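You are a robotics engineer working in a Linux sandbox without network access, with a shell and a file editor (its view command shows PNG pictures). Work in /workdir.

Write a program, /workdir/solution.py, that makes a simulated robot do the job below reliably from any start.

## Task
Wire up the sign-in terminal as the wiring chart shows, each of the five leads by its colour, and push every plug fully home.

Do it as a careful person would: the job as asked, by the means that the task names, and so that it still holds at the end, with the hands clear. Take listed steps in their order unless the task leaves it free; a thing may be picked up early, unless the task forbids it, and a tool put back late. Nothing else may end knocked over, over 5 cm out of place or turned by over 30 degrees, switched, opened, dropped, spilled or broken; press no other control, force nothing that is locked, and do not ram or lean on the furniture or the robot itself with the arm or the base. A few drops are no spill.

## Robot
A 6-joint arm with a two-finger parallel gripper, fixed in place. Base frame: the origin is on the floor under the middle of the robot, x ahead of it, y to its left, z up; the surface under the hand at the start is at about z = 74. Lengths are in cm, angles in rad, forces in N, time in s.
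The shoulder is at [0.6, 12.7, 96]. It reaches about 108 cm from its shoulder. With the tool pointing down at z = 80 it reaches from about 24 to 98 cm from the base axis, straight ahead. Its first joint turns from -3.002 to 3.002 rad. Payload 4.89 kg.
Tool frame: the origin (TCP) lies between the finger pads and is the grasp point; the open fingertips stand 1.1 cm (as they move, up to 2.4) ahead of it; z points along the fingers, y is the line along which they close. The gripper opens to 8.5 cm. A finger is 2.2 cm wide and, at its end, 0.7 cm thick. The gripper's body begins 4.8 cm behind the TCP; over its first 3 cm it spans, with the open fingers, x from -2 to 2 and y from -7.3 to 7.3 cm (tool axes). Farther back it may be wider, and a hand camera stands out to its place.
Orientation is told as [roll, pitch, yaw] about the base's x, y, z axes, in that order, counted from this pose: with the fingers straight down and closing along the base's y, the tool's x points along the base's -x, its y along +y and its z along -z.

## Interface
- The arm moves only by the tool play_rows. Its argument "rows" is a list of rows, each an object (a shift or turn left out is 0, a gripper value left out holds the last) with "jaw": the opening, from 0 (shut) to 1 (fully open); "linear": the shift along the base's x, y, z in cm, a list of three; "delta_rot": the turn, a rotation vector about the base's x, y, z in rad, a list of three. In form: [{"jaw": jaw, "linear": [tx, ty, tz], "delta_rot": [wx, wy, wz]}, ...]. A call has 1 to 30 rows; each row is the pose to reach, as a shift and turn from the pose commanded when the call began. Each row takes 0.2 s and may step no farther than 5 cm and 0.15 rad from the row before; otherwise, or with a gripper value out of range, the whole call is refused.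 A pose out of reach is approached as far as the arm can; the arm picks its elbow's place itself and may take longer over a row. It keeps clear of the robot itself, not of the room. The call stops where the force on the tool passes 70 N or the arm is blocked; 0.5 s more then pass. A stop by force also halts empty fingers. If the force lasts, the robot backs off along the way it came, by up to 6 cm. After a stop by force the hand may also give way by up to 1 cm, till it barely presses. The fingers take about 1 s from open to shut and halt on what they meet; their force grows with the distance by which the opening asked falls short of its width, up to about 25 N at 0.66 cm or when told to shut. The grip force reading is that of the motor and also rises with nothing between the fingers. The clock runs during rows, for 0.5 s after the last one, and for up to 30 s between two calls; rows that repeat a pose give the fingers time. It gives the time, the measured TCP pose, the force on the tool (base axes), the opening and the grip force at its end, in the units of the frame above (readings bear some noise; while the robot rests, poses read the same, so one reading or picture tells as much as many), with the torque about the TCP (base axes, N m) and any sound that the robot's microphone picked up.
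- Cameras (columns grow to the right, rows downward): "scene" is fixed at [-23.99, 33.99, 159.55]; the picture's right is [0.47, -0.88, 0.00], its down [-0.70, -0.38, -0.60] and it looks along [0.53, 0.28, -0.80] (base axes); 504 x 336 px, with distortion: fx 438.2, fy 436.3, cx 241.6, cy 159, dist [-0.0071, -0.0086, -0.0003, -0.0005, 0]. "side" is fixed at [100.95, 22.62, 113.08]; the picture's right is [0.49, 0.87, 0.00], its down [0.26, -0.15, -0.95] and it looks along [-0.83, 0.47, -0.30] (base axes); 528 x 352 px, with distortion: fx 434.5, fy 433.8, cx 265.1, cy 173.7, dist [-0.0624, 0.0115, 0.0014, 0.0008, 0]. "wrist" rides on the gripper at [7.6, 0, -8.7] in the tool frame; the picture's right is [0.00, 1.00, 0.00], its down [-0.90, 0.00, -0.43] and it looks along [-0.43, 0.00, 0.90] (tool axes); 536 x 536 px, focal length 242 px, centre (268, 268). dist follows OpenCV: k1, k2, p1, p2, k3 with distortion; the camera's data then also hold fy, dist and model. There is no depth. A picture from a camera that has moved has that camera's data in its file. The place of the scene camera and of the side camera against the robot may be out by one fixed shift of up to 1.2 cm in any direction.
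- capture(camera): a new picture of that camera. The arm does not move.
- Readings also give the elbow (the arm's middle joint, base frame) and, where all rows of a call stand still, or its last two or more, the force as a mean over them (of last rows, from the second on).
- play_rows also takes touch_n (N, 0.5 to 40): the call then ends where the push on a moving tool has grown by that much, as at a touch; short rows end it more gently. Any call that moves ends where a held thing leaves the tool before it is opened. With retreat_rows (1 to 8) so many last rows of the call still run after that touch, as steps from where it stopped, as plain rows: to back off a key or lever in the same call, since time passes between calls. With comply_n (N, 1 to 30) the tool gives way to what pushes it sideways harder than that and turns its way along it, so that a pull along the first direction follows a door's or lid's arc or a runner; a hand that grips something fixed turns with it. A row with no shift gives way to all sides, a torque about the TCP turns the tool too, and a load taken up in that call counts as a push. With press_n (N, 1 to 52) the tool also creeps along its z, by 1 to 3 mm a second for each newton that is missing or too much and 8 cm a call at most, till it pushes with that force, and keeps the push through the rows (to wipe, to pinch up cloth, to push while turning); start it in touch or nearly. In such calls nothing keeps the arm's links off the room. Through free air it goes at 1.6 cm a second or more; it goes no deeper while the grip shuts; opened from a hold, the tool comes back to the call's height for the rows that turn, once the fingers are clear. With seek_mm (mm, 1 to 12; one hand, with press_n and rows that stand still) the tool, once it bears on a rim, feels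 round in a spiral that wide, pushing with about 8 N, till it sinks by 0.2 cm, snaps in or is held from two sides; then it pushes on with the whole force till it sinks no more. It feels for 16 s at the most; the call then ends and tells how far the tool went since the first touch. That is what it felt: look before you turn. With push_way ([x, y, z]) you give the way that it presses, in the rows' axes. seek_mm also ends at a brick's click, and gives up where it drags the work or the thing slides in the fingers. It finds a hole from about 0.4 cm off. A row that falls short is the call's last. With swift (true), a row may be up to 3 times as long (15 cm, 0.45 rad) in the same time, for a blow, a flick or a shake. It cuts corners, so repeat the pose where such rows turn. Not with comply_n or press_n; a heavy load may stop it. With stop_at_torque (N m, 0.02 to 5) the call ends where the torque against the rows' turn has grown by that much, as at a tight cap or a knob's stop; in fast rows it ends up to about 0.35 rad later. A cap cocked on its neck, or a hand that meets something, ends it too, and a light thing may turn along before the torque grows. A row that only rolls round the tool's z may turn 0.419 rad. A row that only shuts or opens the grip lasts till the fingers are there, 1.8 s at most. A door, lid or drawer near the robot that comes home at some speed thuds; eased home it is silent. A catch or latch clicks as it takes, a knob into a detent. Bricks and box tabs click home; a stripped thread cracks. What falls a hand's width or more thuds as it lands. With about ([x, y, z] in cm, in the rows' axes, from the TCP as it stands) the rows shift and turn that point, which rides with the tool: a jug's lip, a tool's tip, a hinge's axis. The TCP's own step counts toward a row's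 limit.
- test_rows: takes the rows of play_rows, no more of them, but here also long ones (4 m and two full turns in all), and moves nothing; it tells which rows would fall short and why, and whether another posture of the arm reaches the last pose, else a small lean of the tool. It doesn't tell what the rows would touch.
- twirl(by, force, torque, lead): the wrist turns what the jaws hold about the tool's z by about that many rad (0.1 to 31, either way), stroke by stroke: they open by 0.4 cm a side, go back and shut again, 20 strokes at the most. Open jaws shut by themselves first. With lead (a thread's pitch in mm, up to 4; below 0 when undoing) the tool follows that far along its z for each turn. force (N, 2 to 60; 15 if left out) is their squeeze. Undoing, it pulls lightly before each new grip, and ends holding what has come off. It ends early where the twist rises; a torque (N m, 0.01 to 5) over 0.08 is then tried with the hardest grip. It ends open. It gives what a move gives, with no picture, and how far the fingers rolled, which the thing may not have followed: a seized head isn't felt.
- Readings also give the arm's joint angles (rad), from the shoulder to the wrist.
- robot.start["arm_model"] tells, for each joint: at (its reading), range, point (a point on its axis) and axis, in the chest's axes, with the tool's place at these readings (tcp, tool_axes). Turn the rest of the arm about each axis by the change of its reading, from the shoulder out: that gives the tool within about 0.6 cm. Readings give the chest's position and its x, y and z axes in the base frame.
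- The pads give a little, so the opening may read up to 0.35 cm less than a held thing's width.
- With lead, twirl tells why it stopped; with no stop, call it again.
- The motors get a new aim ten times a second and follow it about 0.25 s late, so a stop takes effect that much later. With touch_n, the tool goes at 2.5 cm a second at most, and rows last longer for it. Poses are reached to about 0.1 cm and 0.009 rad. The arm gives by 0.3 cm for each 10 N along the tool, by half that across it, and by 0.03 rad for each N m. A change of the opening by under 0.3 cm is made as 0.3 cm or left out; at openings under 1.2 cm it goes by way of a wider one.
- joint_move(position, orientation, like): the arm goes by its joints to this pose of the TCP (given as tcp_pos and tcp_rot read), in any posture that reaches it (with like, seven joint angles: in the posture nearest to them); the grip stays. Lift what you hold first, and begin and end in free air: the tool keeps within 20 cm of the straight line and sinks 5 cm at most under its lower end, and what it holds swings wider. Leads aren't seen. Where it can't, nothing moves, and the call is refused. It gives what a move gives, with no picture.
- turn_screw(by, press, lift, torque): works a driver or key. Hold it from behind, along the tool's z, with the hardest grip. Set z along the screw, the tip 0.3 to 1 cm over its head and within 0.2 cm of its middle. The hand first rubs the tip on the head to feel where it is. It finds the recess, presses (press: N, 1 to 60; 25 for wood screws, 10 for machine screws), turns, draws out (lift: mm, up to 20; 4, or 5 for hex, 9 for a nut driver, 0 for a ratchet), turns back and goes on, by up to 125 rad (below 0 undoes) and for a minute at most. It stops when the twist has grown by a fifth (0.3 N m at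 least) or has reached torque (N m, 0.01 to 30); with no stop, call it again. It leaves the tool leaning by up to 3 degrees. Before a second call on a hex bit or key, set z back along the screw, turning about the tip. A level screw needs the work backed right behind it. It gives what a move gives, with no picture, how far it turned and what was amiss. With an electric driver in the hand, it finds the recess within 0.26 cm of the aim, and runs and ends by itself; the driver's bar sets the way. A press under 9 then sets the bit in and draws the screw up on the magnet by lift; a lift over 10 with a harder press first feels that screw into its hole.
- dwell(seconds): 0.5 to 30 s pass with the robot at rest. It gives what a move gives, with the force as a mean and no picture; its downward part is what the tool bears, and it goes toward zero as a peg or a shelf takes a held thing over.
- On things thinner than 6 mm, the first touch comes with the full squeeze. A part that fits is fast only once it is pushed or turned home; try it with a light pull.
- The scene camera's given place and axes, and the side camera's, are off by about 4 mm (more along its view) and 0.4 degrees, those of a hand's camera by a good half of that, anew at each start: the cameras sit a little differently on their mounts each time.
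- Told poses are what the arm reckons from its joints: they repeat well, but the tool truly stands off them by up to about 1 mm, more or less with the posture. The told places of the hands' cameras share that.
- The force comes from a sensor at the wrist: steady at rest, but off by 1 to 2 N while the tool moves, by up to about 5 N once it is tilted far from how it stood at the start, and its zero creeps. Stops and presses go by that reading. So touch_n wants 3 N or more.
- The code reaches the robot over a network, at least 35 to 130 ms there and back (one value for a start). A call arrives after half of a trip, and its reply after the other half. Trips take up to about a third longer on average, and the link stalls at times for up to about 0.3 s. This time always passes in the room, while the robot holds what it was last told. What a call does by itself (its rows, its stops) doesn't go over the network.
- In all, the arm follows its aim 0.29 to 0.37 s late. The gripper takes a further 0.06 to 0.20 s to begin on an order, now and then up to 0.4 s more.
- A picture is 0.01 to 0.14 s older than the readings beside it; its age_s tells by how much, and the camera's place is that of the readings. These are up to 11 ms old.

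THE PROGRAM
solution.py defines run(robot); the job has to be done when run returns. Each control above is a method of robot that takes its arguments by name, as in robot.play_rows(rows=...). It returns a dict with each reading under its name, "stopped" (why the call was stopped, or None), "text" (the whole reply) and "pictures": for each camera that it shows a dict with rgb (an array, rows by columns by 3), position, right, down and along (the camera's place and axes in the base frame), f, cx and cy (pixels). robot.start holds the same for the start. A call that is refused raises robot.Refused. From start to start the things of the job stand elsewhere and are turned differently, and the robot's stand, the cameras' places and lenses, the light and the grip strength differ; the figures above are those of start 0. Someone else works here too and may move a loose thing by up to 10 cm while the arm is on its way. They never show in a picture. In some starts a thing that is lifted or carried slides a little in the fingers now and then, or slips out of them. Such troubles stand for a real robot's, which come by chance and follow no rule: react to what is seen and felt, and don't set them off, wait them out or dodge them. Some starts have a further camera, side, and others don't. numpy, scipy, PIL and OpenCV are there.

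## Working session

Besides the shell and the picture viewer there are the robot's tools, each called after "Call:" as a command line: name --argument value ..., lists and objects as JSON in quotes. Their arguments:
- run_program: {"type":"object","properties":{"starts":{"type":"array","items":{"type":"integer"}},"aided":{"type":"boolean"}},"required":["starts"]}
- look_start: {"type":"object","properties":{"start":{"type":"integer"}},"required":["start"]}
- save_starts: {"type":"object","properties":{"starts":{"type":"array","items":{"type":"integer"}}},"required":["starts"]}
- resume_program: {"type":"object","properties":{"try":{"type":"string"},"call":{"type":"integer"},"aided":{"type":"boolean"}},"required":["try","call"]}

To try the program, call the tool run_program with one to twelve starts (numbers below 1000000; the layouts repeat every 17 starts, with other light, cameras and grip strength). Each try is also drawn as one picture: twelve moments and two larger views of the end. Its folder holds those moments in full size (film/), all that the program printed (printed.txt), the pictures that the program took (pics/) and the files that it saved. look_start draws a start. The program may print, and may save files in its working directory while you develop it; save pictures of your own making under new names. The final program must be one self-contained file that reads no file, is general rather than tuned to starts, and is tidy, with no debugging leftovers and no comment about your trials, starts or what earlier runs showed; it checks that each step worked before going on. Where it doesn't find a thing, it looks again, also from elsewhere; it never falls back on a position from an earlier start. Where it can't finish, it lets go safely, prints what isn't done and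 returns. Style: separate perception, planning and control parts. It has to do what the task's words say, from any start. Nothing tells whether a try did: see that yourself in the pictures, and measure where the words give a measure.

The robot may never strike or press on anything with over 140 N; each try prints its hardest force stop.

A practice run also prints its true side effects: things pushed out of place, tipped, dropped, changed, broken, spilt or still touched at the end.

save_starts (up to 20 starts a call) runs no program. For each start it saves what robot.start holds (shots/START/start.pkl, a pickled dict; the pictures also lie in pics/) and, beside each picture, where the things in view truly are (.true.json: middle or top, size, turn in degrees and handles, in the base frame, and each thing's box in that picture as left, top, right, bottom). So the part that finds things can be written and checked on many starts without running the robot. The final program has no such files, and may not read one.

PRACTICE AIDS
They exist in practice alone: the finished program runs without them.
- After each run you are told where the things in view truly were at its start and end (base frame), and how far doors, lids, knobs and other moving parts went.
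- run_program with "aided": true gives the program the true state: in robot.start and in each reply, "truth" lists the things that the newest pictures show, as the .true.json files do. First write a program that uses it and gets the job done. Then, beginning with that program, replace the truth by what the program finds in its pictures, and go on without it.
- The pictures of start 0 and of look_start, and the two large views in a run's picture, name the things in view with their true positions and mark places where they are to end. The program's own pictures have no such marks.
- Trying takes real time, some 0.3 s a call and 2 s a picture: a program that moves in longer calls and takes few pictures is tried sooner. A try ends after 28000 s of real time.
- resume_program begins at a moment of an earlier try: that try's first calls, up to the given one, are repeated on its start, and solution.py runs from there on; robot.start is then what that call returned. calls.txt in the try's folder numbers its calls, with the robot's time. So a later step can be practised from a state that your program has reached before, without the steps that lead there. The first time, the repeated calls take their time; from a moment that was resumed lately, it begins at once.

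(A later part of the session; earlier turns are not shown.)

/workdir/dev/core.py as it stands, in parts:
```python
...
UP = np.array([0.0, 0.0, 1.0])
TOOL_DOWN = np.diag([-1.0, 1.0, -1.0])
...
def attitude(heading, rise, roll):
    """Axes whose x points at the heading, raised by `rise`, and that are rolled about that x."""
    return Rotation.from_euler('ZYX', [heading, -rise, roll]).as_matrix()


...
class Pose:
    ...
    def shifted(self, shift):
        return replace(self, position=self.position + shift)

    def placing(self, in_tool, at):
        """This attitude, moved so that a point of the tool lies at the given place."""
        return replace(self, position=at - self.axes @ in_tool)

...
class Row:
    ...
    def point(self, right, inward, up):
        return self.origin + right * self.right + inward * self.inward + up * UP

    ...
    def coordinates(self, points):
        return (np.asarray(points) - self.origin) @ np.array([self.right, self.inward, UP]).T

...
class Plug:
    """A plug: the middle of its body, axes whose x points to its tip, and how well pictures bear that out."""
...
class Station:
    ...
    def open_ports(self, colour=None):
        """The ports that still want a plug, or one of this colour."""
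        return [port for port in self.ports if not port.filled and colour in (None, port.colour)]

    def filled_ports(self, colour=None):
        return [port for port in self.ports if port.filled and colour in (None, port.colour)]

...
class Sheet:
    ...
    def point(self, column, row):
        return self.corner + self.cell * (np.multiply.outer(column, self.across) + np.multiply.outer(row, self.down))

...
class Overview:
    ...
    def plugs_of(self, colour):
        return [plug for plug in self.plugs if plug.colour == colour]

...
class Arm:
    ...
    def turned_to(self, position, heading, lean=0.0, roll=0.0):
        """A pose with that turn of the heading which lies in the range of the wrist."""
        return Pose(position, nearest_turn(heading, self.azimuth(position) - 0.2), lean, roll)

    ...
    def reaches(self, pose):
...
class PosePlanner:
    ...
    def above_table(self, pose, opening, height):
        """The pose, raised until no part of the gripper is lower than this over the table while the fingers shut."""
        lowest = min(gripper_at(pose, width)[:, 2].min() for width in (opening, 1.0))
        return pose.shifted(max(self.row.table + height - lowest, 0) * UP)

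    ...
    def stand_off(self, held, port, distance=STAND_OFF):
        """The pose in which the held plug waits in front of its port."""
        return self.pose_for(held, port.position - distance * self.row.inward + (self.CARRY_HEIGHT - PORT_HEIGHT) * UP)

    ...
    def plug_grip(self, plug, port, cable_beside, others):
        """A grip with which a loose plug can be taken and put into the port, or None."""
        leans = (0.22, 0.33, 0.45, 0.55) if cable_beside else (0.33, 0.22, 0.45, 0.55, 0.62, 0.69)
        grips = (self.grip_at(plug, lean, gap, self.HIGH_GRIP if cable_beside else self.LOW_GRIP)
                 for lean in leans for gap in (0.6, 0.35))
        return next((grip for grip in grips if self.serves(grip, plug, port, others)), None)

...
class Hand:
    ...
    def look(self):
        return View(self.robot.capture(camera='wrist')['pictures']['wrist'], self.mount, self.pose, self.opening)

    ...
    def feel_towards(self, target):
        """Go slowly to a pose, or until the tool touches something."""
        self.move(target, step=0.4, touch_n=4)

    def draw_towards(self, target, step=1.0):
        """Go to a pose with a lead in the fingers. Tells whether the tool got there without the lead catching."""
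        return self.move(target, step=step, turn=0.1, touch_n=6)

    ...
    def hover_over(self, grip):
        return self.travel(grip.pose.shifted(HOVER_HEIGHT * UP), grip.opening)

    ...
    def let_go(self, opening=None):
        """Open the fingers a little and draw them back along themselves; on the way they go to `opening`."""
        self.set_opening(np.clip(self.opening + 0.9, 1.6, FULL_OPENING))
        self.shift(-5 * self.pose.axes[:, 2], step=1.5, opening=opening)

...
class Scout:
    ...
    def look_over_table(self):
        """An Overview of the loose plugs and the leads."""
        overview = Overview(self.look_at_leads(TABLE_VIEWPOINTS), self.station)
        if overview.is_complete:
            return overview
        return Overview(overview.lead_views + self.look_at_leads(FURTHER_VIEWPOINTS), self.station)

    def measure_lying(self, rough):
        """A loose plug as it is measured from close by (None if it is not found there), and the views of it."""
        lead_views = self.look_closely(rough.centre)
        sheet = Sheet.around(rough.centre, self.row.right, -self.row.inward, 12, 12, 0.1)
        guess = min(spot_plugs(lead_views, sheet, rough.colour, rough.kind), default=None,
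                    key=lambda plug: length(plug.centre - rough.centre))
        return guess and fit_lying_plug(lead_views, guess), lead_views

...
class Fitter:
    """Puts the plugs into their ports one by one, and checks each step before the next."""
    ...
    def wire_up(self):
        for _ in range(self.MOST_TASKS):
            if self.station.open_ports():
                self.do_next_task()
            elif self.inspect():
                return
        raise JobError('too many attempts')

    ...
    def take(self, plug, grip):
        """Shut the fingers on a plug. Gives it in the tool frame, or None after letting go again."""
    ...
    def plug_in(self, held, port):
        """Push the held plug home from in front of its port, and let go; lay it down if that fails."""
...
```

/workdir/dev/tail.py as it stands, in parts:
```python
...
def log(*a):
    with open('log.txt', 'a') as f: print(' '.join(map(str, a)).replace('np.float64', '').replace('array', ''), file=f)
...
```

View /workdir/v/o.png

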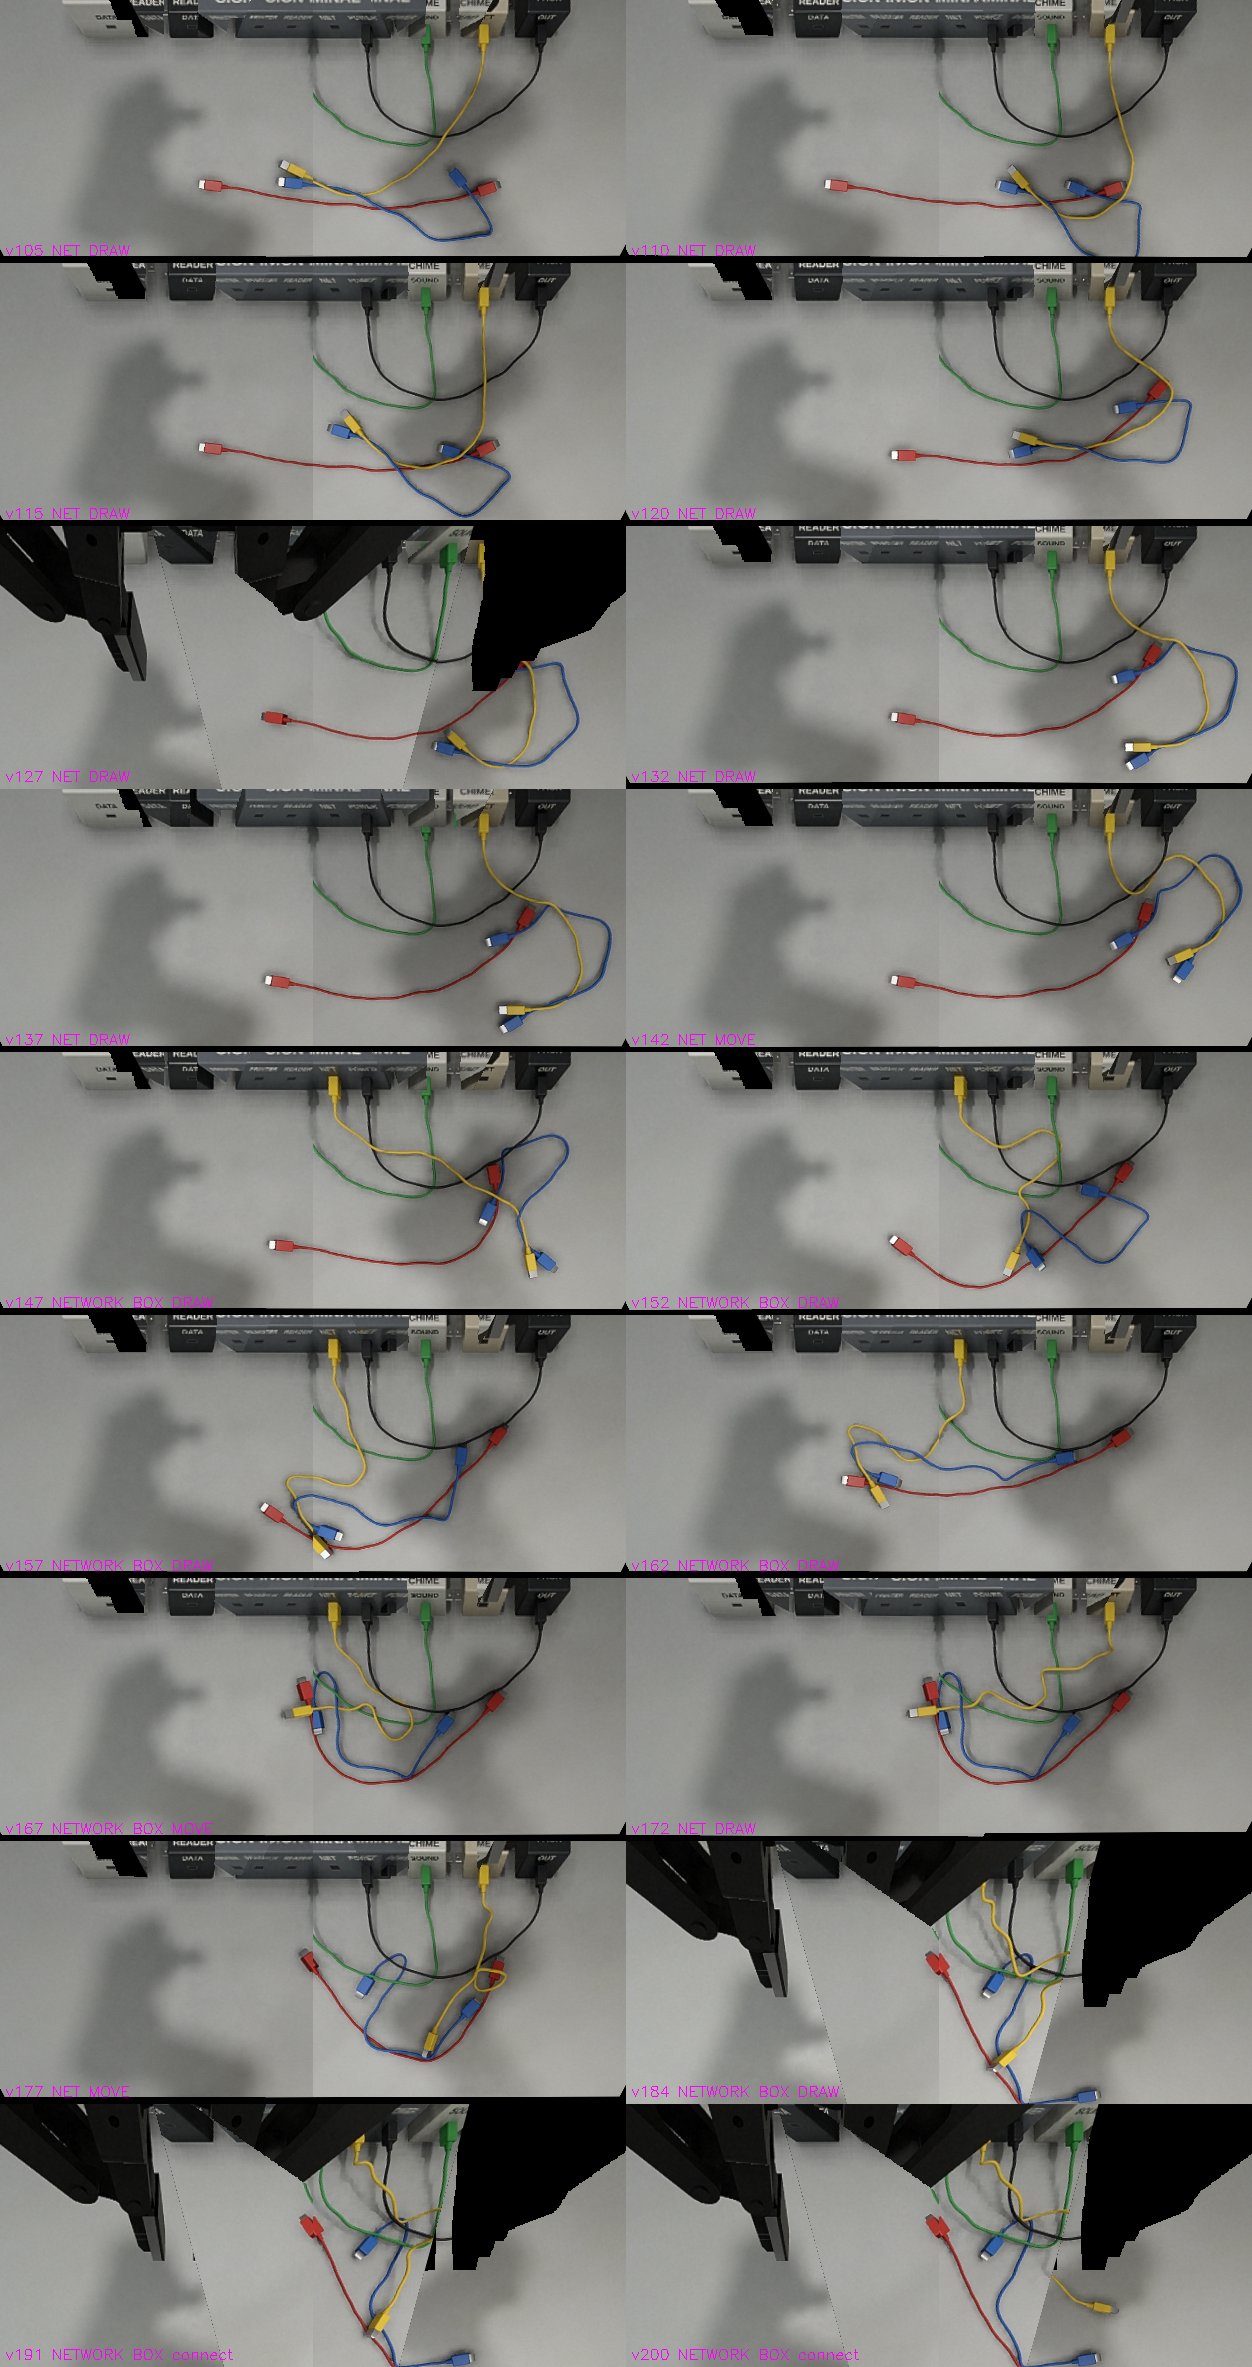

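```bash
cd /workdir && for f in runs/*/log.txt; do n=$(grep -c "lay_down roll -\?0\.[0-9][0-9]*$" $f); m=$(grep -c "lay_down roll -\?0\.9" $f); [ $m -gt 0 ] && echo $f $m; done; ls runs | wc -l; sed -n 1,279p src/p3_leads.py
```

```text
runs/020_start3/log.txt 1
runs/033_start137/log.txt 21
114

# ======================================================================================================================
# Perception: leads and plugs
# ======================================================================================================================

BLACK, UNKNOWN = class_of('black'), len(COLOURS) + 1
WORK_WIDTH, WORK_DEPTH = 116.0, 46.0

# How far a plug may be off a guess, along and about its own axes.
LYING_SPREAD = np.array([1.0, 1.0, 0.3, 0.15, 0.15, 0.5])
HELD_SPREAD = np.array([0.4, 0.1, 0.25, 0.15, 0.12, 0.01])
SEATED_SPREAD = np.array([0.5, 0.1, 0.1, 0.05, 0.05, 0.05])


class LeadView:
    """A view with the leads told from the table. A pixel's class is 0 for the table, class_of(colour) or UNKNOWN.

    The sure classes leave out the black that may be a shadow."""

    def __init__(self, view, station):
        self.view, row = view, station.row
        self.boxes, plugs_home = (view.silhouette([row.place(cuboid(*block.T)) for block in blocks], margin=2)
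                                  for blocks in (station.boxes, station.plugs_home))
        distance = row.distance(view.at_height(view.pixels, row.table))
        known = (view.unhidden > 0) & ~self.boxes & (distance < WORK_DEPTH) & (distance > -BOX_DEPTH)
        rgb = view.rgb / np.maximum(np.median(view.rgb[known] if known.any() else view.rgb[0], axis=0), 1)
        rgb = cv2.GaussianBlur(rgb.astype(np.float32), (0, 0), 0.6)
        pixel_size = (view.centre[2] - row.table) / view.focal
        size = int(3.2 / pixel_size) | 1

        self.paleness = 1.5 * rgb.min(2) - 0.5 * rgb.max(2)
        table = cv2.morphologyEx(np.where(known, cv2.blur(self.paleness, (3, 3)), np.float32(1.2)), cv2.MORPH_CLOSE,
                                 np.ones((size, size), np.uint8)).clip(0.2)
        contrast = known * (1 - self.paleness / table)
        brightness = rgb.max(2) / table

        self.classes = colour_classes(rgb / table[..., None], 0.16)
        self.classes[(colour_classes(rgb / table[..., None], 0.28) == 0) & (brightness < 0.68)] = BLACK
        self.classes[contrast < np.maximum(0.22, 0.48 * cv2.dilate(contrast, np.ones((5, 5), np.uint8)))] = 0
        self.classes[~known | plugs_home] = UNKNOWN

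        colourless = (self.classes == 0) | (self.classes >= BLACK)
        from_colour = cv2.distanceTransform(colourless.astype(np.uint8), cv2.DIST_L2, 3) * pixel_size
        too_dark_for_shadow = brightness < np.interp(from_colour, (0.1, 0.3, 1.0), (0.2, 0.4, 0.56))
        self.sure_classes = self.classes * ((self.classes != BLACK) | too_dark_for_shadow)

    def classes_at(self, points, sure=False):
        """The classes at a grid of points; UNKNOWN outside of the picture."""
        classes = self.sure_classes if sure else self.classes
        return UNKNOWN - self.view.sample(UNKNOWN - classes, points, cv2.INTER_NEAREST)

    def near_others(self, colour, radius):
        """The mask of the pixels within a radius of the leads of other colours."""
        others = ~np.isin(self.sure_classes, (0, class_of(colour), UNKNOWN))
        others = cv2.morphologyEx(others.astype(np.uint8), cv2.MORPH_OPEN, np.ones((2, 2), np.uint8))
        return cv2.distanceTransform(1 - others, cv2.DIST_L2, 3) <= radius


def share_of_views(lead_views, sheet, colours, sure=False):
    """For each cell of a sheet, which share of the views that see it show one of these colours there."""
    seen = np.array([lead_view.classes_at(sheet.points, sure) for lead_view in lead_views])
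    showing = np.isin(seen, [class_of(colour) for colour in colours])
    return (showing.sum(0) / np.maximum((seen != UNKNOWN).sum(0), 1)).astype(np.float32)


def level_sheet(row, centre, height, width, depth, cell):
    """A level sheet around a place, at a height over the table."""
    return Sheet.around(row.point(*row.coordinates(centre)[:2], height), row.right, -row.inward, width, depth, cell)


def mean_over(region):
    """The kernel that takes the mean over a mask."""
    return region / region.sum()


def best_places(sheet, layers, template, headings, least_score, spacing):
    """Slide and turn a template over the layers of a level sheet. Gives (score, place, heading), the best first.

    template(x, y) gives a kernel for each layer, from the distances along the heading and away from that line."""
    steps = np.arange(-round(3.5 / sheet.cell), round(3.5 / sheet.cell) + 1)
    offsets = sheet.point(*np.meshgrid(steps, steps)) - sheet.corner
    scores = []
    for heading in headings:
        kernels = template(offsets @ level(heading), np.abs(offsets @ level(heading + np.pi / 2)))
        scores.append(sum(cv2.filter2D(layer, -1, kernel.astype(np.float32), borderType=cv2.BORDER_CONSTANT)
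                          for layer, kernel in zip(layers, kernels)))
    best, turn = np.max(scores, axis=0), np.argmax(scores, axis=0)
    places = []
    while best.max() > least_score:
        row, column = np.unravel_index(best.argmax(), best.shape)
        places.append((best[row, column], sheet.point(column, row), headings[turn[row, column]]))
        cv2.circle(best, (int(column), int(row)), round(spacing / sheet.cell), 0, -1)
    return places


def spot_plugs(lead_views, sheet, colour, kind):
    """Rough poses of the plugs of a colour that lie on the table, the clearest first."""
    def template(x, y):
        past_end, past_side = np.abs(x) - BODY_LENGTH / 2, y - kind.width / 2
        body = (past_end < 0) & (past_side < 0)
        around = (past_end < 1) & (past_side < 0.8) & (y > 0.5) & ((past_end > 0.2) | (past_side > 0.3))
        in_line = (past_end > 0) & (past_end < 2) & (y < 0.25)
        return [mean_over(body) - 0.7 * mean_over(around) - 0.6 * np.sign(x) * mean_over(in_line)]

    places = best_places(sheet, [share_of_views(lead_views, sheet, [colour])], template,
                         np.radians(np.arange(-180, 180, 10)), 0.83, 3.2)
    return [Plug(colour, kind, place, attitude(heading, 0, 0), score) for score, place, heading in places]


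def spot_cable(lead_views, sheet, colour):
    """Places on a sheet where this lead's cable has room for the fingers beside it, as (score, place, heading)."""
    def template(x, y):
        beside = mean_over((np.abs(x) < 1.4) & (y > 0.65) & (y < 1.75))
        return [mean_over((np.abs(x) < 1.4) & (y < 0.16)), -1.5 * beside, -4 * beside]

    layers = [share_of_views(lead_views, sheet, [colour]) ** 2,
              *(share_of_views(lead_views, sheet, COLOURS, sure) for sure in (False, True))]
    return best_places(sheet, layers, template, np.radians(np.arange(0, 180, 10)), 0.3, 1.2)


def body_outline(view, plug):
    """Points in the plug's axes that, but for the rounding, make its body's outline; and its normals in the picture."""
    corners = cuboid((-1, 1), (-1, 1), (-1, 1)) * (plug.half_size - BODY_ROUNDING)
    pixels = view.project(plug.place(corners))
    hull = cv2.convexHull(pixels.astype(np.float32), returnPoints=False)[:, 0]
    normals = [level(heading)[:2] for heading in np.linspace(0, 2 * np.pi, 24, endpoint=False)]
    points = [corners[(pixels @ normal).argmax()] for normal in normals]
    for start, end in zip(hull, np.roll(hull, -1)):
        count = int(length(corners[end] - corners[start]) / 0.1)
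        normal = unit((pixels[end] - pixels[start])[::-1] * [1, -1])
        points += list(np.linspace(corners[start], corners[end], count + 2)[1:-1])
        normals += [normal * np.sign(normal @ (pixels[start] - pixels.mean(0)))] * count
    return np.array(points), np.array(normals)


def find_edges(lead_view, plug, reach, is_held):
    """Look for the edge of a plug's body within `reach` of its outline in a view.

    Gives a function that tells for a pose of the plug how far its outline is off the edges found, in cm."""
    view, (tip, boot) = lead_view.view, plug.ends
    points, normals = body_outline(view, plug)
    pixel_size = (plug.centre - view.centre) @ view.axes[:, 2] / view.focal
    outline = view.project(plug.place(points)) + normals * BODY_ROUNDING / pixel_size

    steps = np.arange(-reach / pixel_size - 0.75, reach / pixel_size + 0.76, 0.25)
    across = outline[:, None] + normals[:, None] * steps[:, None]
    profiles = map_coordinates(lead_view.paleness, across.T[::-1], order=1).T
    rises = profiles[:, 6:] - profiles[:, :-6]
    edges = outline + normals * steps[3:-3][(rises * (1 - 0.4 * (steps[3:-3] / steps[-1]) ** 2)).argmax(1), None]

    hidden = view.silhouette([*view.gripper, boot], margin=1) | lead_view.near_others(plug.colour, 0.2 / pixel_size)
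    if not is_held:
        hidden |= lead_view.boxes | view.silhouette([tip], margin=1)
    visible = map_coordinates(hidden.astype(np.uint8), outline.T[::-1], order=0, cval=1) == 0
    points, normals, edges, clear = points[visible], normals[visible], edges[visible], rises.max(1)[visible] > 0.04

    def errors(moved):
        beyond = ((view.project(moved.place(points)) - edges) * normals).sum(1) * pixel_size + BODY_ROUNDING
        return np.where(clear, beyond, 1)

    return errors


def fit_plug(lead_views, guess, spread, reaches=(0.5, 0.3, 0.2, 0.15), is_held=False):
    """Fit a plug to the edges in the views. Its support is the share of its outline that lies on an edge."""
    def moved(change):
        turn = Rotation.from_rotvec(change[3:]).as_matrix()
        return replace(guess, centre=guess.place(change[:3]), axes=guess.axes @ turn)

    def errors(change):
        return np.concatenate([measure(moved(change)) for measure in measures])

    def residuals(change):
        relative = errors(change) / (reach / 3)
        return np.concatenate([0.6 * np.sign(relative) * np.sqrt(np.log1p(relative ** 2)), change / spread])

    best = np.zeros(6)
    for reach in reaches:
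        measures = [find_edges(lead_view, moved(best), reach, is_held) for lead_view in lead_views]
        best = least_squares(residuals, best, x_scale=spread, max_nfev=15).x
    close = np.abs(errors(best)) < 0.09
    return replace(moved(best), support=close.sum() / max(len(close), 12))


def fit_lying_plug(lead_views, rough):
    """Fit a plug that lies flat or, if the views clearly say so, on its side."""
    flat = fit_plug(lead_views, rough, LYING_SPREAD)
    on_side = fit_plug(lead_views, flat.turned_over(), LYING_SPREAD)
    return on_side if on_side.support > flat.support + 0.1 else flat


def fit_seated_plug(lead_views, seated):
    """Fit the plug in a port. A round one may stand either way up."""
    guesses = [seated, replace(seated, on_side=True)] if seated.kind.is_round else [seated]
    return max((fit_plug(lead_views, guess, SEATED_SPREAD) for guess in guesses), key=lambda plug: plug.support)


def fit_held_plug(lead_view, held, least_support):
    """How a plug sits in the fingers, in the tool frame; as before if the view does not tell that clearly."""
    tool = lead_view.view.tool
    plug = fit_plug([lead_view], held.in_base(tool), HELD_SPREAD, is_held=True)
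    return plug.in_tool(tool) if plug.support >= least_support else held


def carries_other_lead(lead_view, held):
    """Whether another lead lies across the plug in the fingers."""
    view = lead_view.view
    body = cv2.erode(view.silhouette([view.tool.to_base(held.body)]).astype(np.uint8), np.ones((5, 5), np.uint8))
    classes = lead_view.sure_classes[(body > 0) & (lead_view.classes != UNKNOWN)]
    return np.isin(classes, list(map(class_of, other_colours(held.colour)))).sum() > 0.15 * max(len(classes), 300)


def surroundings(lead_views, plug):
    """Whether another lead lies across a plug or its neck, and whether a cable lies where the fingers come down."""
    def steepness(lead_view):
        is_hidden = lead_view.classes_at(plug.centre[None, None])[0, 0] == UNKNOWN
        return unit(lead_view.view.centre - plug.centre)[2] - is_hidden

    above = max(lead_views, key=steepness)
    end, side, high = plug.half_size
    x, y = np.meshgrid(np.arange(-5, 4, 0.05), np.arange(-2.5, 2.5, 0.05))
    layers = [plug.place(np.dstack([x, y, np.full_like(x, z)])) for z in (high, CABLE_RADIUS, CABLE_RADIUS - high)]
    top, neck, foot = (above.classes_at(points, sure=True) for points in layers)
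    top = np.where(x < end, above.classes_at(layers[0]), top)
    body = above.view.silhouette([plug.body, *plug.ends], margin=3).astype(np.uint8)
    around = above.view.sample(body, layers[-1], cv2.INTER_NEAREST) == 0
    on_plug = (x > -end) & np.where(x < end, np.abs(y) < side - 0.15, (np.abs(y) < 0.2) & (x < end + 0.8))
    on_neck = (x > -end - 2.5) & (x < -end) & (np.abs(y) < 0.15)
    under_fingers = around & (x > -1.7) & (x < 1.0) & (np.abs(y) < side + 1.3)
    covered = any((((top == other) & on_plug).sum() > 40 or ((neck == other) & on_neck).sum() > 30)
                  and ((foot == other) & around).sum() > 120
                  for other in map(class_of, other_colours(plug.colour)))
    return covered, ((foot > 0) & (foot < UNKNOWN) & under_fingers).sum() > 60


class Overview:
    """What lies on the table: the loose plugs, the course of the leads and the room between them."""

    def __init__(self, lead_views, station):
        def table_sheet(nearest, height):
            middle = station.row.point(0, -(nearest + WORK_DEPTH) / 2, 0)
            return level_sheet(station.row, middle, height, WORK_WIDTH, WORK_DEPTH - nearest, 0.15)

        def may_be_shadow(plug):
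            return plug.colour == 'black' and plug.support < 0.65 and station.row.distance(plug.centre) < 4

        self.lead_views, self.sheet = lead_views, table_sheet(2.5, CABLE_RADIUS)
        self.leads = {colour: share_of_views(lead_views, self.sheet, [colour], sure=True) > 0.3 for colour in COLOURS}
        self.plugs, plug_sheet = [], table_sheet(-4, BODY_HEIGHT / 2)
        for colour in COLOURS:
            if ports := station.open_ports(colour):
                guesses = spot_plugs(lead_views, plug_sheet, colour, ports[0].kind)[:len(ports) + 2]
                fits = (fit_plug(lead_views, guess, LYING_SPREAD / 2) for guess in guesses)
                self.plugs += itertools.islice(itertools.filterfalse(may_be_shadow, fits), len(ports))
        self.is_complete = len(self.plugs) == len(station.open_ports())

    def plugs_of(self, colour):
        return [plug for plug in self.plugs if plug.colour == colour]

    def plugs_but(self, plug):
        return [other for other in self.plugs if other is not plug]

    def lead_points(self, colour):
        """Points all along a lead, about 0.4 cm apart."""
        return np.unique((self.sheet.points[self.leads[colour]] / 0.4).round(), axis=0) * 0.4

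    def along_lead(self, colour, end, places):
        """How far the places are from a lead's end, measured along the lead. Gaps in it count fourfold."""
        nodes = np.vstack([end, places, self.lead_points(colour)])[:, :2]
        spans = cdist(nodes, nodes) + 1e-6
        return dijkstra(np.maximum(spans, 4 * spans - 3), indices=0)[1:len(places) + 1]

    def room(self, colours, points):
        """How far the points are from the leads of these colours."""
        free = sum((self.leads[colour] for colour in colours), np.zeros(self.sheet.shape)) == 0
        distance = cv2.distanceTransform(free.astype(np.uint8), cv2.DIST_L2, 3) * self.sheet.cell
        return map_coordinates(np.minimum(distance, WORK_WIDTH), np.moveaxis(self.sheet.index(points), -1, 0)[::-1],
                               order=1, mode='nearest')
```

```bash
cd /workdir/dev && cat t36.py && python t36.py 33 137 205 211 212 260 266 267 268 269 275 | tail -1; ls /workdir/runs/033_start137 | grep -v "^v[0-9]"
```

```text
from lib import *
d=rundir(int(sys.argv[1]),int(sys.argv[2]))
save('o',grid([cv2.resize(lv(d,int(i)).rgb[0:450,43:493],(380,380),interpolation=cv2.INTER_AREA) for i in sys.argv[3:]],3))
calls.txt
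film
film.png
log.txt
pics
printed.txt
solution.py
station.pkl
```

View /workdir/v/o.png

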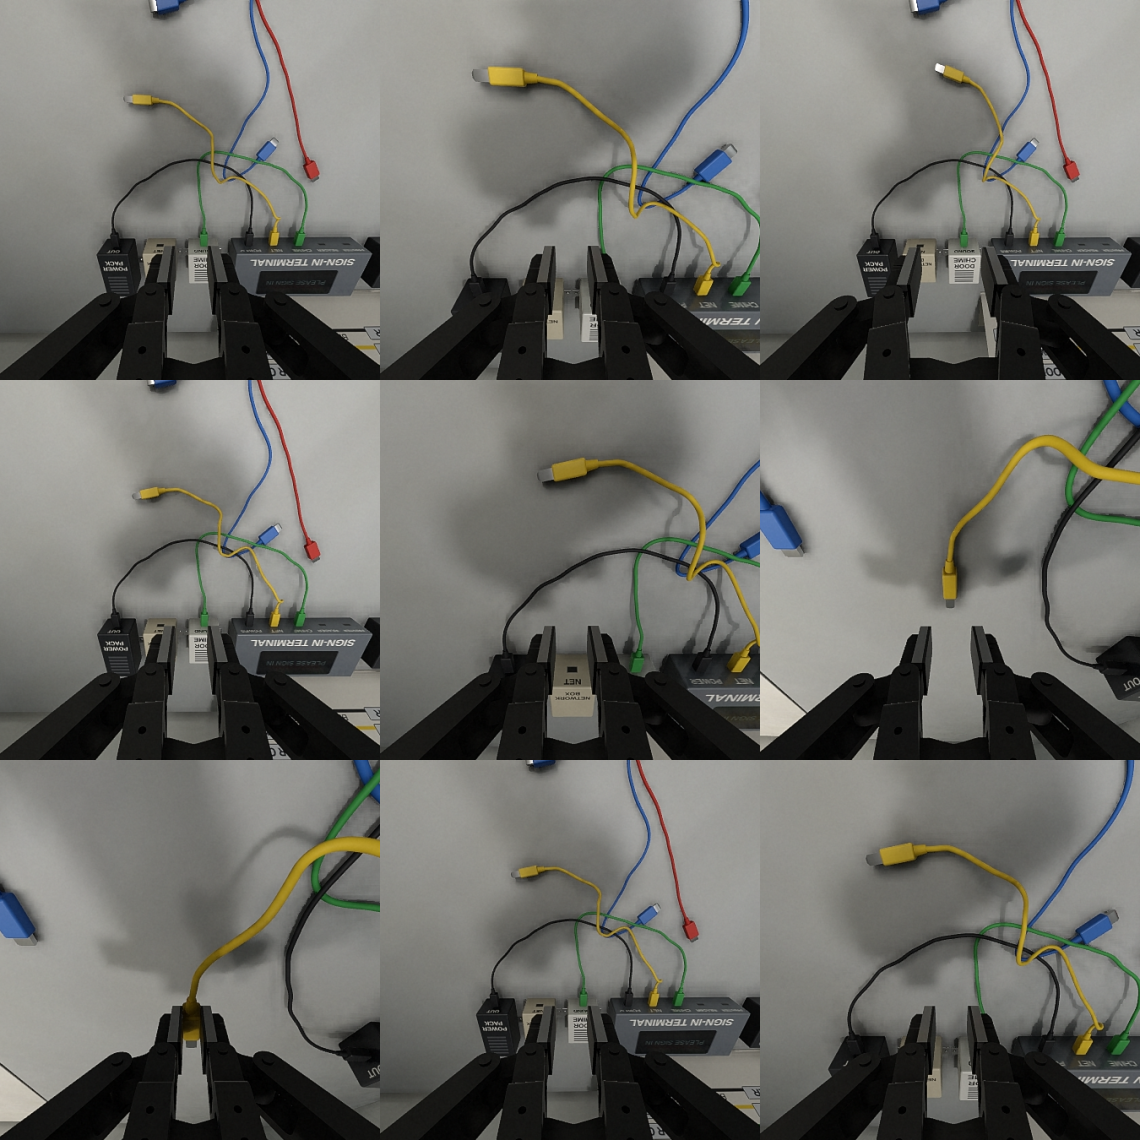

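```bash
cd /workdir && grep -B8 -A14 "lay_down roll -\?0\.9" runs/020_start3/log.txt | cut -c1-170; awk '{print}' runs/033_start137/calls.txt | awk '$0 ~ /18[3-6][0-9]\./' | cut -c1-220 | head -30; cat dev/mkresume.py
```

```text
  grasp True lean0.34 roll0.00 open2.9 dz0.07 w 1.71 17.6
  pick x-0.38 z2.54 lean19.0 s1.00
  lay_down roll -1.15
TASK t399 v54 CARD READER connect red [-20.3 -18.8   0.6] h101 r2 roll9 s0.98 seen 8 of 8 setbacks 90
  close red [-20.2 -19.4   0.9] h101 r-1 roll1 s1.00 SIDE err [0.03 0.08 0.13] h53 tilt 90 z[74.0, 75.7] cov/beside [0, 0]
  last [-0.04 -0.02 -0.01] s1.00
  grasp True lean0.32 roll0.00 open2.4 dz0.04 w 1.19 26.6
  pick x-0.50 z2.28 lean18.8 s1.00
  lay_down roll -0.9
TASK t444 v60 CARD READER connect red [-20.2 -19.4   0.6] h106 r-1 roll3 s1.00 seen 8 of 8 setbacks 90
  close red [-20.2 -19.4   0.7] h106 r-1 roll3 s1.00 err [0.16 0.02 0.09] h180 tilt 90 z[74.0, 75.2] cov/beside [0, 0]
  last [-0.04  0.   -0.01] s1.00
  grasp True lean0.32 roll0.00 open2.9 dz0.01 w 1.68 23.8
  pick x-0.35 z2.46 lean18.8 s1.00
  held t470 v65 x-0.33 z2.47 lean19.8 s1.00 err [0.09 0.02 0.05] h180 tilt 91 z[78.3, 79.5] rise -1 w 1.68
  push HOME [0.04 0.02] r-0 -0.78/4 -0.74/7 -0.73/8 -0.62/9 -0.56/11 -0.51/14 -0.19/7* -0.07/9 -0.07/12 -0.06/15 -0.06/19 -0.06/8
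  insert True
TASK t504 v67 READER connect red [ 13.9 -24.1   0.6] h-10 r-0 roll4 s0.98 seen 7 of 7 setbacks 90
  close red [ 13.9 -24.1   0.6] h-9 r1 roll-1 s1.00 err [0.11 0.09 0.01] h180 tilt 90 z[74.0, 75.2] cov/beside [0, 0]
  last [ 0.01  0.06 -0.  ] s1.00
  grasp True lean0.34 roll0.00 open2.9 dz-0.01 w 1.68 25.6
  pick x-0.36 z2.47 lean18.9 s1.00
  held t539 v72 x-0.39 z2.52 lean19.5 s1.00 err [ 0.17 -0.03 -0.04] h-180 tilt 89 z[78.3, 79.6] rise -1 w 1.71
937 1831.1 s play_rows
938 1832.9 s play_rows
939 1835.3 s play_rows
940 1838.3 s play_rows
941 1838.4 s capture
942 1845.7 s play_rows
943 1850.5 s play_rows
944 1853.0 s play_rows
945 1854.6 s play_rows
946 1856.4 s play_rows
947 1857.8 s play_rows
948 1860.3 s play_rows
949 1860.5 s capture
950 1863.8 s play_rows
951 1864.0 s capture
952 1868.7 s play_rows
953 1868.9 s capture
# mkresume.py RUN START OPEN_PORT[,OPEN_PORT...] -> dev/extra.py
from lib import *
d=rundir(int(sys.argv[1]),int(sys.argv[2])); opened=sys.argv[3].split(',')
st=station_of(d); mount=pickle.load(open(sorted(glob.glob(d+'/v*.pkl'))[-1],'rb'))['mount']
open('extra.py','w').write(f'''
def _resume(robot):
    hand, arm = Hand(robot), Arm({ {k:v for k,v in pickle.load(open('/workdir/shots/'+sys.argv[2]+'/start.pkl','rb')).items() if k not in ('pictures','text')} })
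    scout = Scout(hand, arm)
    hand.mount = np.array({mount.tolist()})
    row = Row(np.array({st.row.origin.tolist()}), {float(st.row.heading)})
    scout.station = Station(row, [Port(n, np.array(p), KINDS[k], b, c, n not in {opened}) for n, p, k, b, c in {[(p.name,p.position.tolist(),KINDS.index(p.kind),float(p.box_height),p.colour) for p in st.ports]}])
    scout.row, hand.table = row, row.table
    _pickle.dump((row.origin, row.heading, [(p.name, p.position, KINDS.index(p.kind), p.box_height, p.colour) for p in scout.station.ports]), open('station.pkl', 'wb'))
    log('\\n\\n')
    Fitter.MOST_TASKS = 22
    try:
        Fitter(hand, arm, scout).wire_up()
    except Exception:
        log(__import__('traceback').format_exc())
    scout.go_to(REST_VIEWPOINT)
    log('END')
run = _resume
''')
```

Call:
save_starts --starts '[137]'

```text
shots/137: start.pkl, pics/000_scene.true.json, pics/000_wrist.true.json, pics/000_side.true.json
```

```bash
cd /workdir && cp -r src src_033 && cat build.sh && cat dev/sub.py && grep -n "" runs/033_start137/calls.txt | sed -n 925,950p
```

```text
#!/bin/sh
# ./build.sh dev [extra]  -> solution.py with logging tail ; ./build.sh -> clean
cd /workdir
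cat src/p*.py > solution.py
if [ "$1" = dev ]; then cat dev/tail.py $2 >> solution.py; fi
python -m py_compile solution.py && wc -l solution.py

def sub(p, *pairs):
    p='/workdir/'+p; s=open(p).read()
    for a,b in zip(pairs[::2],pairs[1::2]):
        assert s.count(a)==1,(p,a,s.count(a))
        s=s.replace(a,b)
    open(p,'w').write(s)
def between(p, a, b, new):
    p='/workdir/'+p; s=open(p).read()
    assert s.count(a)==1,(a,s.count(a)); i=s.index(a); j=s.index(b,i+1) if b else len(s)
    open(p,'w').write(s[:i]+new+s[j:])
925:925 1809.8 s capture
926:926 1813.2 s play_rows
927:927 1813.4 s capture
928:928 1819.0 s play_rows
929:929 1819.2 s capture
930:930 1821.1 s play_rows
931:931 1821.3 s capture
932:932 1823.2 s play_rows
933:933 1823.3 s capture
934:934 1827.7 s play_rows
935:935 1829.2 s play_rows
936:936 1829.4 s capture
937:937 1831.1 s play_rows
938:938 1832.9 s play_rows
939:939 1835.3 s play_rows
940:940 1838.3 s play_rows
941:941 1838.4 s capture
942:942 1845.7 s play_rows
943:943 1850.5 s play_rows
944:944 1853.0 s play_rows
945:945 1854.6 s play_rows
946:946 1856.4 s play_rows
947:947 1857.8 s play_rows
948:948 1860.3 s play_rows
949:949 1860.5 s capture
950:950 1863.8 s play_rows
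```

```bash
cd /workdir/dev && python mkresume.py 33 137 "BADGE PRINTER,CARD READER,PRINTER,READER,NETWORK BOX" && python - <<'E'
s=open('extra.py').read()
s=s.replace("        Fitter(hand, arm, scout).wire_up()\n","        _experiment(Fitter(hand, arm, scout))\n")
s+='''
_PLAN = [('near', 0.9), ('far', -0.9), ('far', 0.9), ('far', 0.0), ('mid', 0.9), ('mid', -0.9)]
def _experiment(f):
    hand, scout, row, poses = f.hand, f.scout, f.row, f.poses
    port = f.station.open_ports('yellow')[0]; other = f.station.filled_ports('yellow')[0]
    a = np.radians(21.7); fw = np.array([-np.cos(a), 0, np.sin(a)]); sd = np.array([0, 1., 0])
    held = Plug('yellow', port.kind, np.array([-0.35, 0, 2.36]), np.array([fw, sd, np.cross(fw, sd)]).T, 1.0, True)
    for where, roll in _PLAN:
        u = row.coordinates(other.position)[0]
        if where == 'near':
            place = row.point(26, -22, 0.8); head = row.heading
        else:
            d = 38 if where == 'far' else 32
            b = 0.8
            place = row.point(u + d * np.sin(b), -d * np.cos(b), 0.8); head = row.heading + b - np.pi
        axes = attitude(head, 0, 0) @ held.axes.T
        h, dip, r = Rotation.from_matrix(axes @ TOOL_DOWN.T).as_euler('ZYX')
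        pose = poses.arm.turned_to(place, h, -dip, roll).placing(held.centre, place)
        pose = poses.above_table(pose, 3.0, 0.45 if roll else 0.12)
        log('LAY', where, roll, pose, poses.arm.reaches(pose))
        hand.draw_towards(pose.shifted(3 * UP)); hand.feel_towards(pose); hand.look(); hand.let_go(); hand.look()
        for _ in range(2):
            f.overview = scout.look_over_table()
            plugs = f.overview.plugs_of('yellow')
            if not plugs: log('not seen'); return
            plug, lvs = scout.measure_lying(plugs[0])
            grip = poses.plug_grip(plug, port, False, [])
            held = grip and hand.hover_over(grip) and f.take(plug, grip)
            if held: break
        else:
            return
        log('RESULT', where, roll, 'on_side', held.on_side)
        hand.draw_towards(grip.pose.shifted(5 * UP))
        if not held.on_side:
            hand.draw_towards(poses.stand_off(held, port)); f.plug_in(held, port); log('FILLED', port.filled); return
'''
open('extra.py','w').write(s)
E
cd .. && ./build.sh dev dev/extra.py
```

```text
1956 solution.py
```

Call:
resume_program --try "033_start137" --call 941

```text
start 137: the program ran to its end; ended at 2003 s after 87 calls; force stops 0; side effects: none; picture: runs/035_start137/film.png
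truly, at the start (base frame, cm): blue lead middle [21.5, 50.4, 74.2]; blue plug middle [42.7, 55.3, 74.6], turned -87.0 degrees; blue plug middle [0.5, 43.9, 74.6], turned 103.0 degrees; red lead middle [29.2, 44.7, 74.2]; red plug middle [7.1, 44.0, 74.6], turned 92.0 degrees; red plug middle [51.4, 45.5, 74.6], turned -88.0 degrees; green lead middle [37.2, 60.4, 74.2]; green plug middle [59.3, 56.7, 74.6], turned -99.0 degrees; green plug middle [15.1, 64.1, 74.6], turned 80.0 degrees; yellow lead middle [35.9, 49.1, 74.3]; yellow plug middle [14.2, 51.4, 74.7], turned 72.0 degrees; yellow plug middle [58.1, 50.6, 74.6], turned -87.0 degrees; black lead middle [17.3, 60.0, 74.2]; black plug middle [39.4, 59.0, 74.6], turned -93.0 degrees; black plug middle [-4.9, 61.0, 74.6], turned 87.0 degrees
truly, at the end (base frame, cm): blue lead middle [44.2, 42.0, 74.3]; blue plug middle [54.6, 32.1, 74.6], turned -80.0 degrees; blue plug middle [39.3, 50.0, 74.6], turned 141.0 degrees; red lead middle [43.1, 35.0, 74.2]; red plug middle [30.9, 53.0, 74.6], turned 34.0 degrees; red plug middle [60.6, 23.3, 74.6], turned -98.0 degrees; green lead middle [41.9, 55.2, 75.5]; green plug middle [49.3, 65.8, 77.0], turned 0.0 degrees; green plug middle [31.0, 65.8, 77.0], turned 0.0 degrees; yellow lead middle [45.0, 51.5, 76.8]; yellow plug middle [58.4, 46.7, 74.9], turned 137.0 degrees; yellow plug middle [35.9, 65.6, 77.0], turned 2.0 degrees; black lead middle [52.6, 55.8, 75.4]; black plug middle [40.6, 65.5, 77.0], turned 0.0 degrees; black plug middle [66.3, 65.5, 77.0], turned 0.0 degrees; wiring chart middle [23.5, 88.5, 88.7], turned 1.0 degrees
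```

```bash
cd /workdir; cat runs/035_start137/log.txt | cut -c1-220; ls runs/035_start137 runs | tail -40
```

```text
LAY near 0.9 Pose(position=([58.75, 44.02, 77.81]), heading=(1.5710334703984223), lean=(0.37873644768276926), roll=0.9) True
  close yellow [ 24.8 -21.2   1. ] h57 r-1 roll22 s0.97  cov/beside [0, 0]
  grasp True lean0.31 roll0.00 open2.6 dz-0.01 w 1.21 26.6
  pick x-0.39 z2.37 lean19.0 s0.97
RESULT near 0.9 on_side True
LAY far -0.9 Pose(position=([63.7 , 42.34, 77.81]), heading=(-0.7705591831913714), lean=(0.3321454669667667), roll=-0.9) False
   move short t1900 v10 [65.27 45.76 82.79] -0.75 at [63.44 42.32 79.93] -0.75  ['out of reach, approached as far as the arm can: row 1 (row 1: joint 3 at its end (1 is at the shoulder); short by 1.1 cm and 0.0 rad)'] [-
   move short t1902 v11 [63.44 42.32 85.43] -0.75 at [63.28 42.19 83.56] -0.75  ['out of reach, approached as far as the arm can: row 2 (row 2: joint 3 at its end (1 is at the shoulder); short by 1.9 cm and 0.0 rad)'] [-
  close yellow [ 24.8 -22.5   0.7] h29 r1 roll-0 s0.74  cov/beside [0, 0]
  grasp True lean0.35 roll0.00 open2.6 dz0.05 w 1.76 22.6
  pick None
  close yellow [ 24.9 -22.6   0.9] h30 r-6 roll10 s0.84  cov/beside [0, 0]
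  grasp True lean0.22 roll0.00 open2.6 dz0.12 w 1.32 26.8
  pick x-0.27 z2.56 lean18.8 s0.84
RESULT far -0.9 on_side False
  held t1977 v24 x-0.38 z2.59 lean23.0 s0.88 fit0.88  rise -4 y0.03 roll6 w 1.28
  insert False
  lay_down roll -0.11251964667635839
FILLED False
END
033_start142
033_start143
033_start144
033_start145
033_start146
035_start137

runs/035_start137:
calls.txt
film
film.png
log.txt
pics
printed.txt
solution.py
station.pkl
v000.pkl
v001.pkl
v002.pkl
v003.pkl
v004.pkl
v005.pkl
v006.pkl
v007.pkl
v008.pkl
v009.pkl
v010.pkl
v011.pkl
v012.pkl
v013.pkl
v014.pkl
v015.pkl
v016.pkl
v017.pkl
v018.pkl
v019.pkl
v020.pkl
v021.pkl
v022.pkl
v023.pkl
```

```bash
cd /workdir/dev && python t36.py 35 137 0 1 2 4 6 10 11 12 16 22 23 24 | tail -1
```

```text
Traceback (most recent call last):
  File "/workdir/dev/t36.py", line 3, in <module>
    save('o',grid([cv2.resize(lv(d,int(i)).rgb[0:450,43:493],(380,380),interpolation=cv2.INTER_AREA) for i in sys.argv[3:]],3))
                              ~~^^^^^^^^^^
  File "/workdir/dev/lib.py", line 22, in lv
    r=pickle.load(open(f'{d}/v{i:03d}.pkl','rb')); s=r['shot']; s['rgb']=cv2.imdecode(s['png'],1)
                  ~~~~^^^^^^^^^^^^^^^^^^^^^^^^^^
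FileNotFoundError: [Errno 2] No such file or directory: '/workdir/runs/035_start137/v024.pkl'
```

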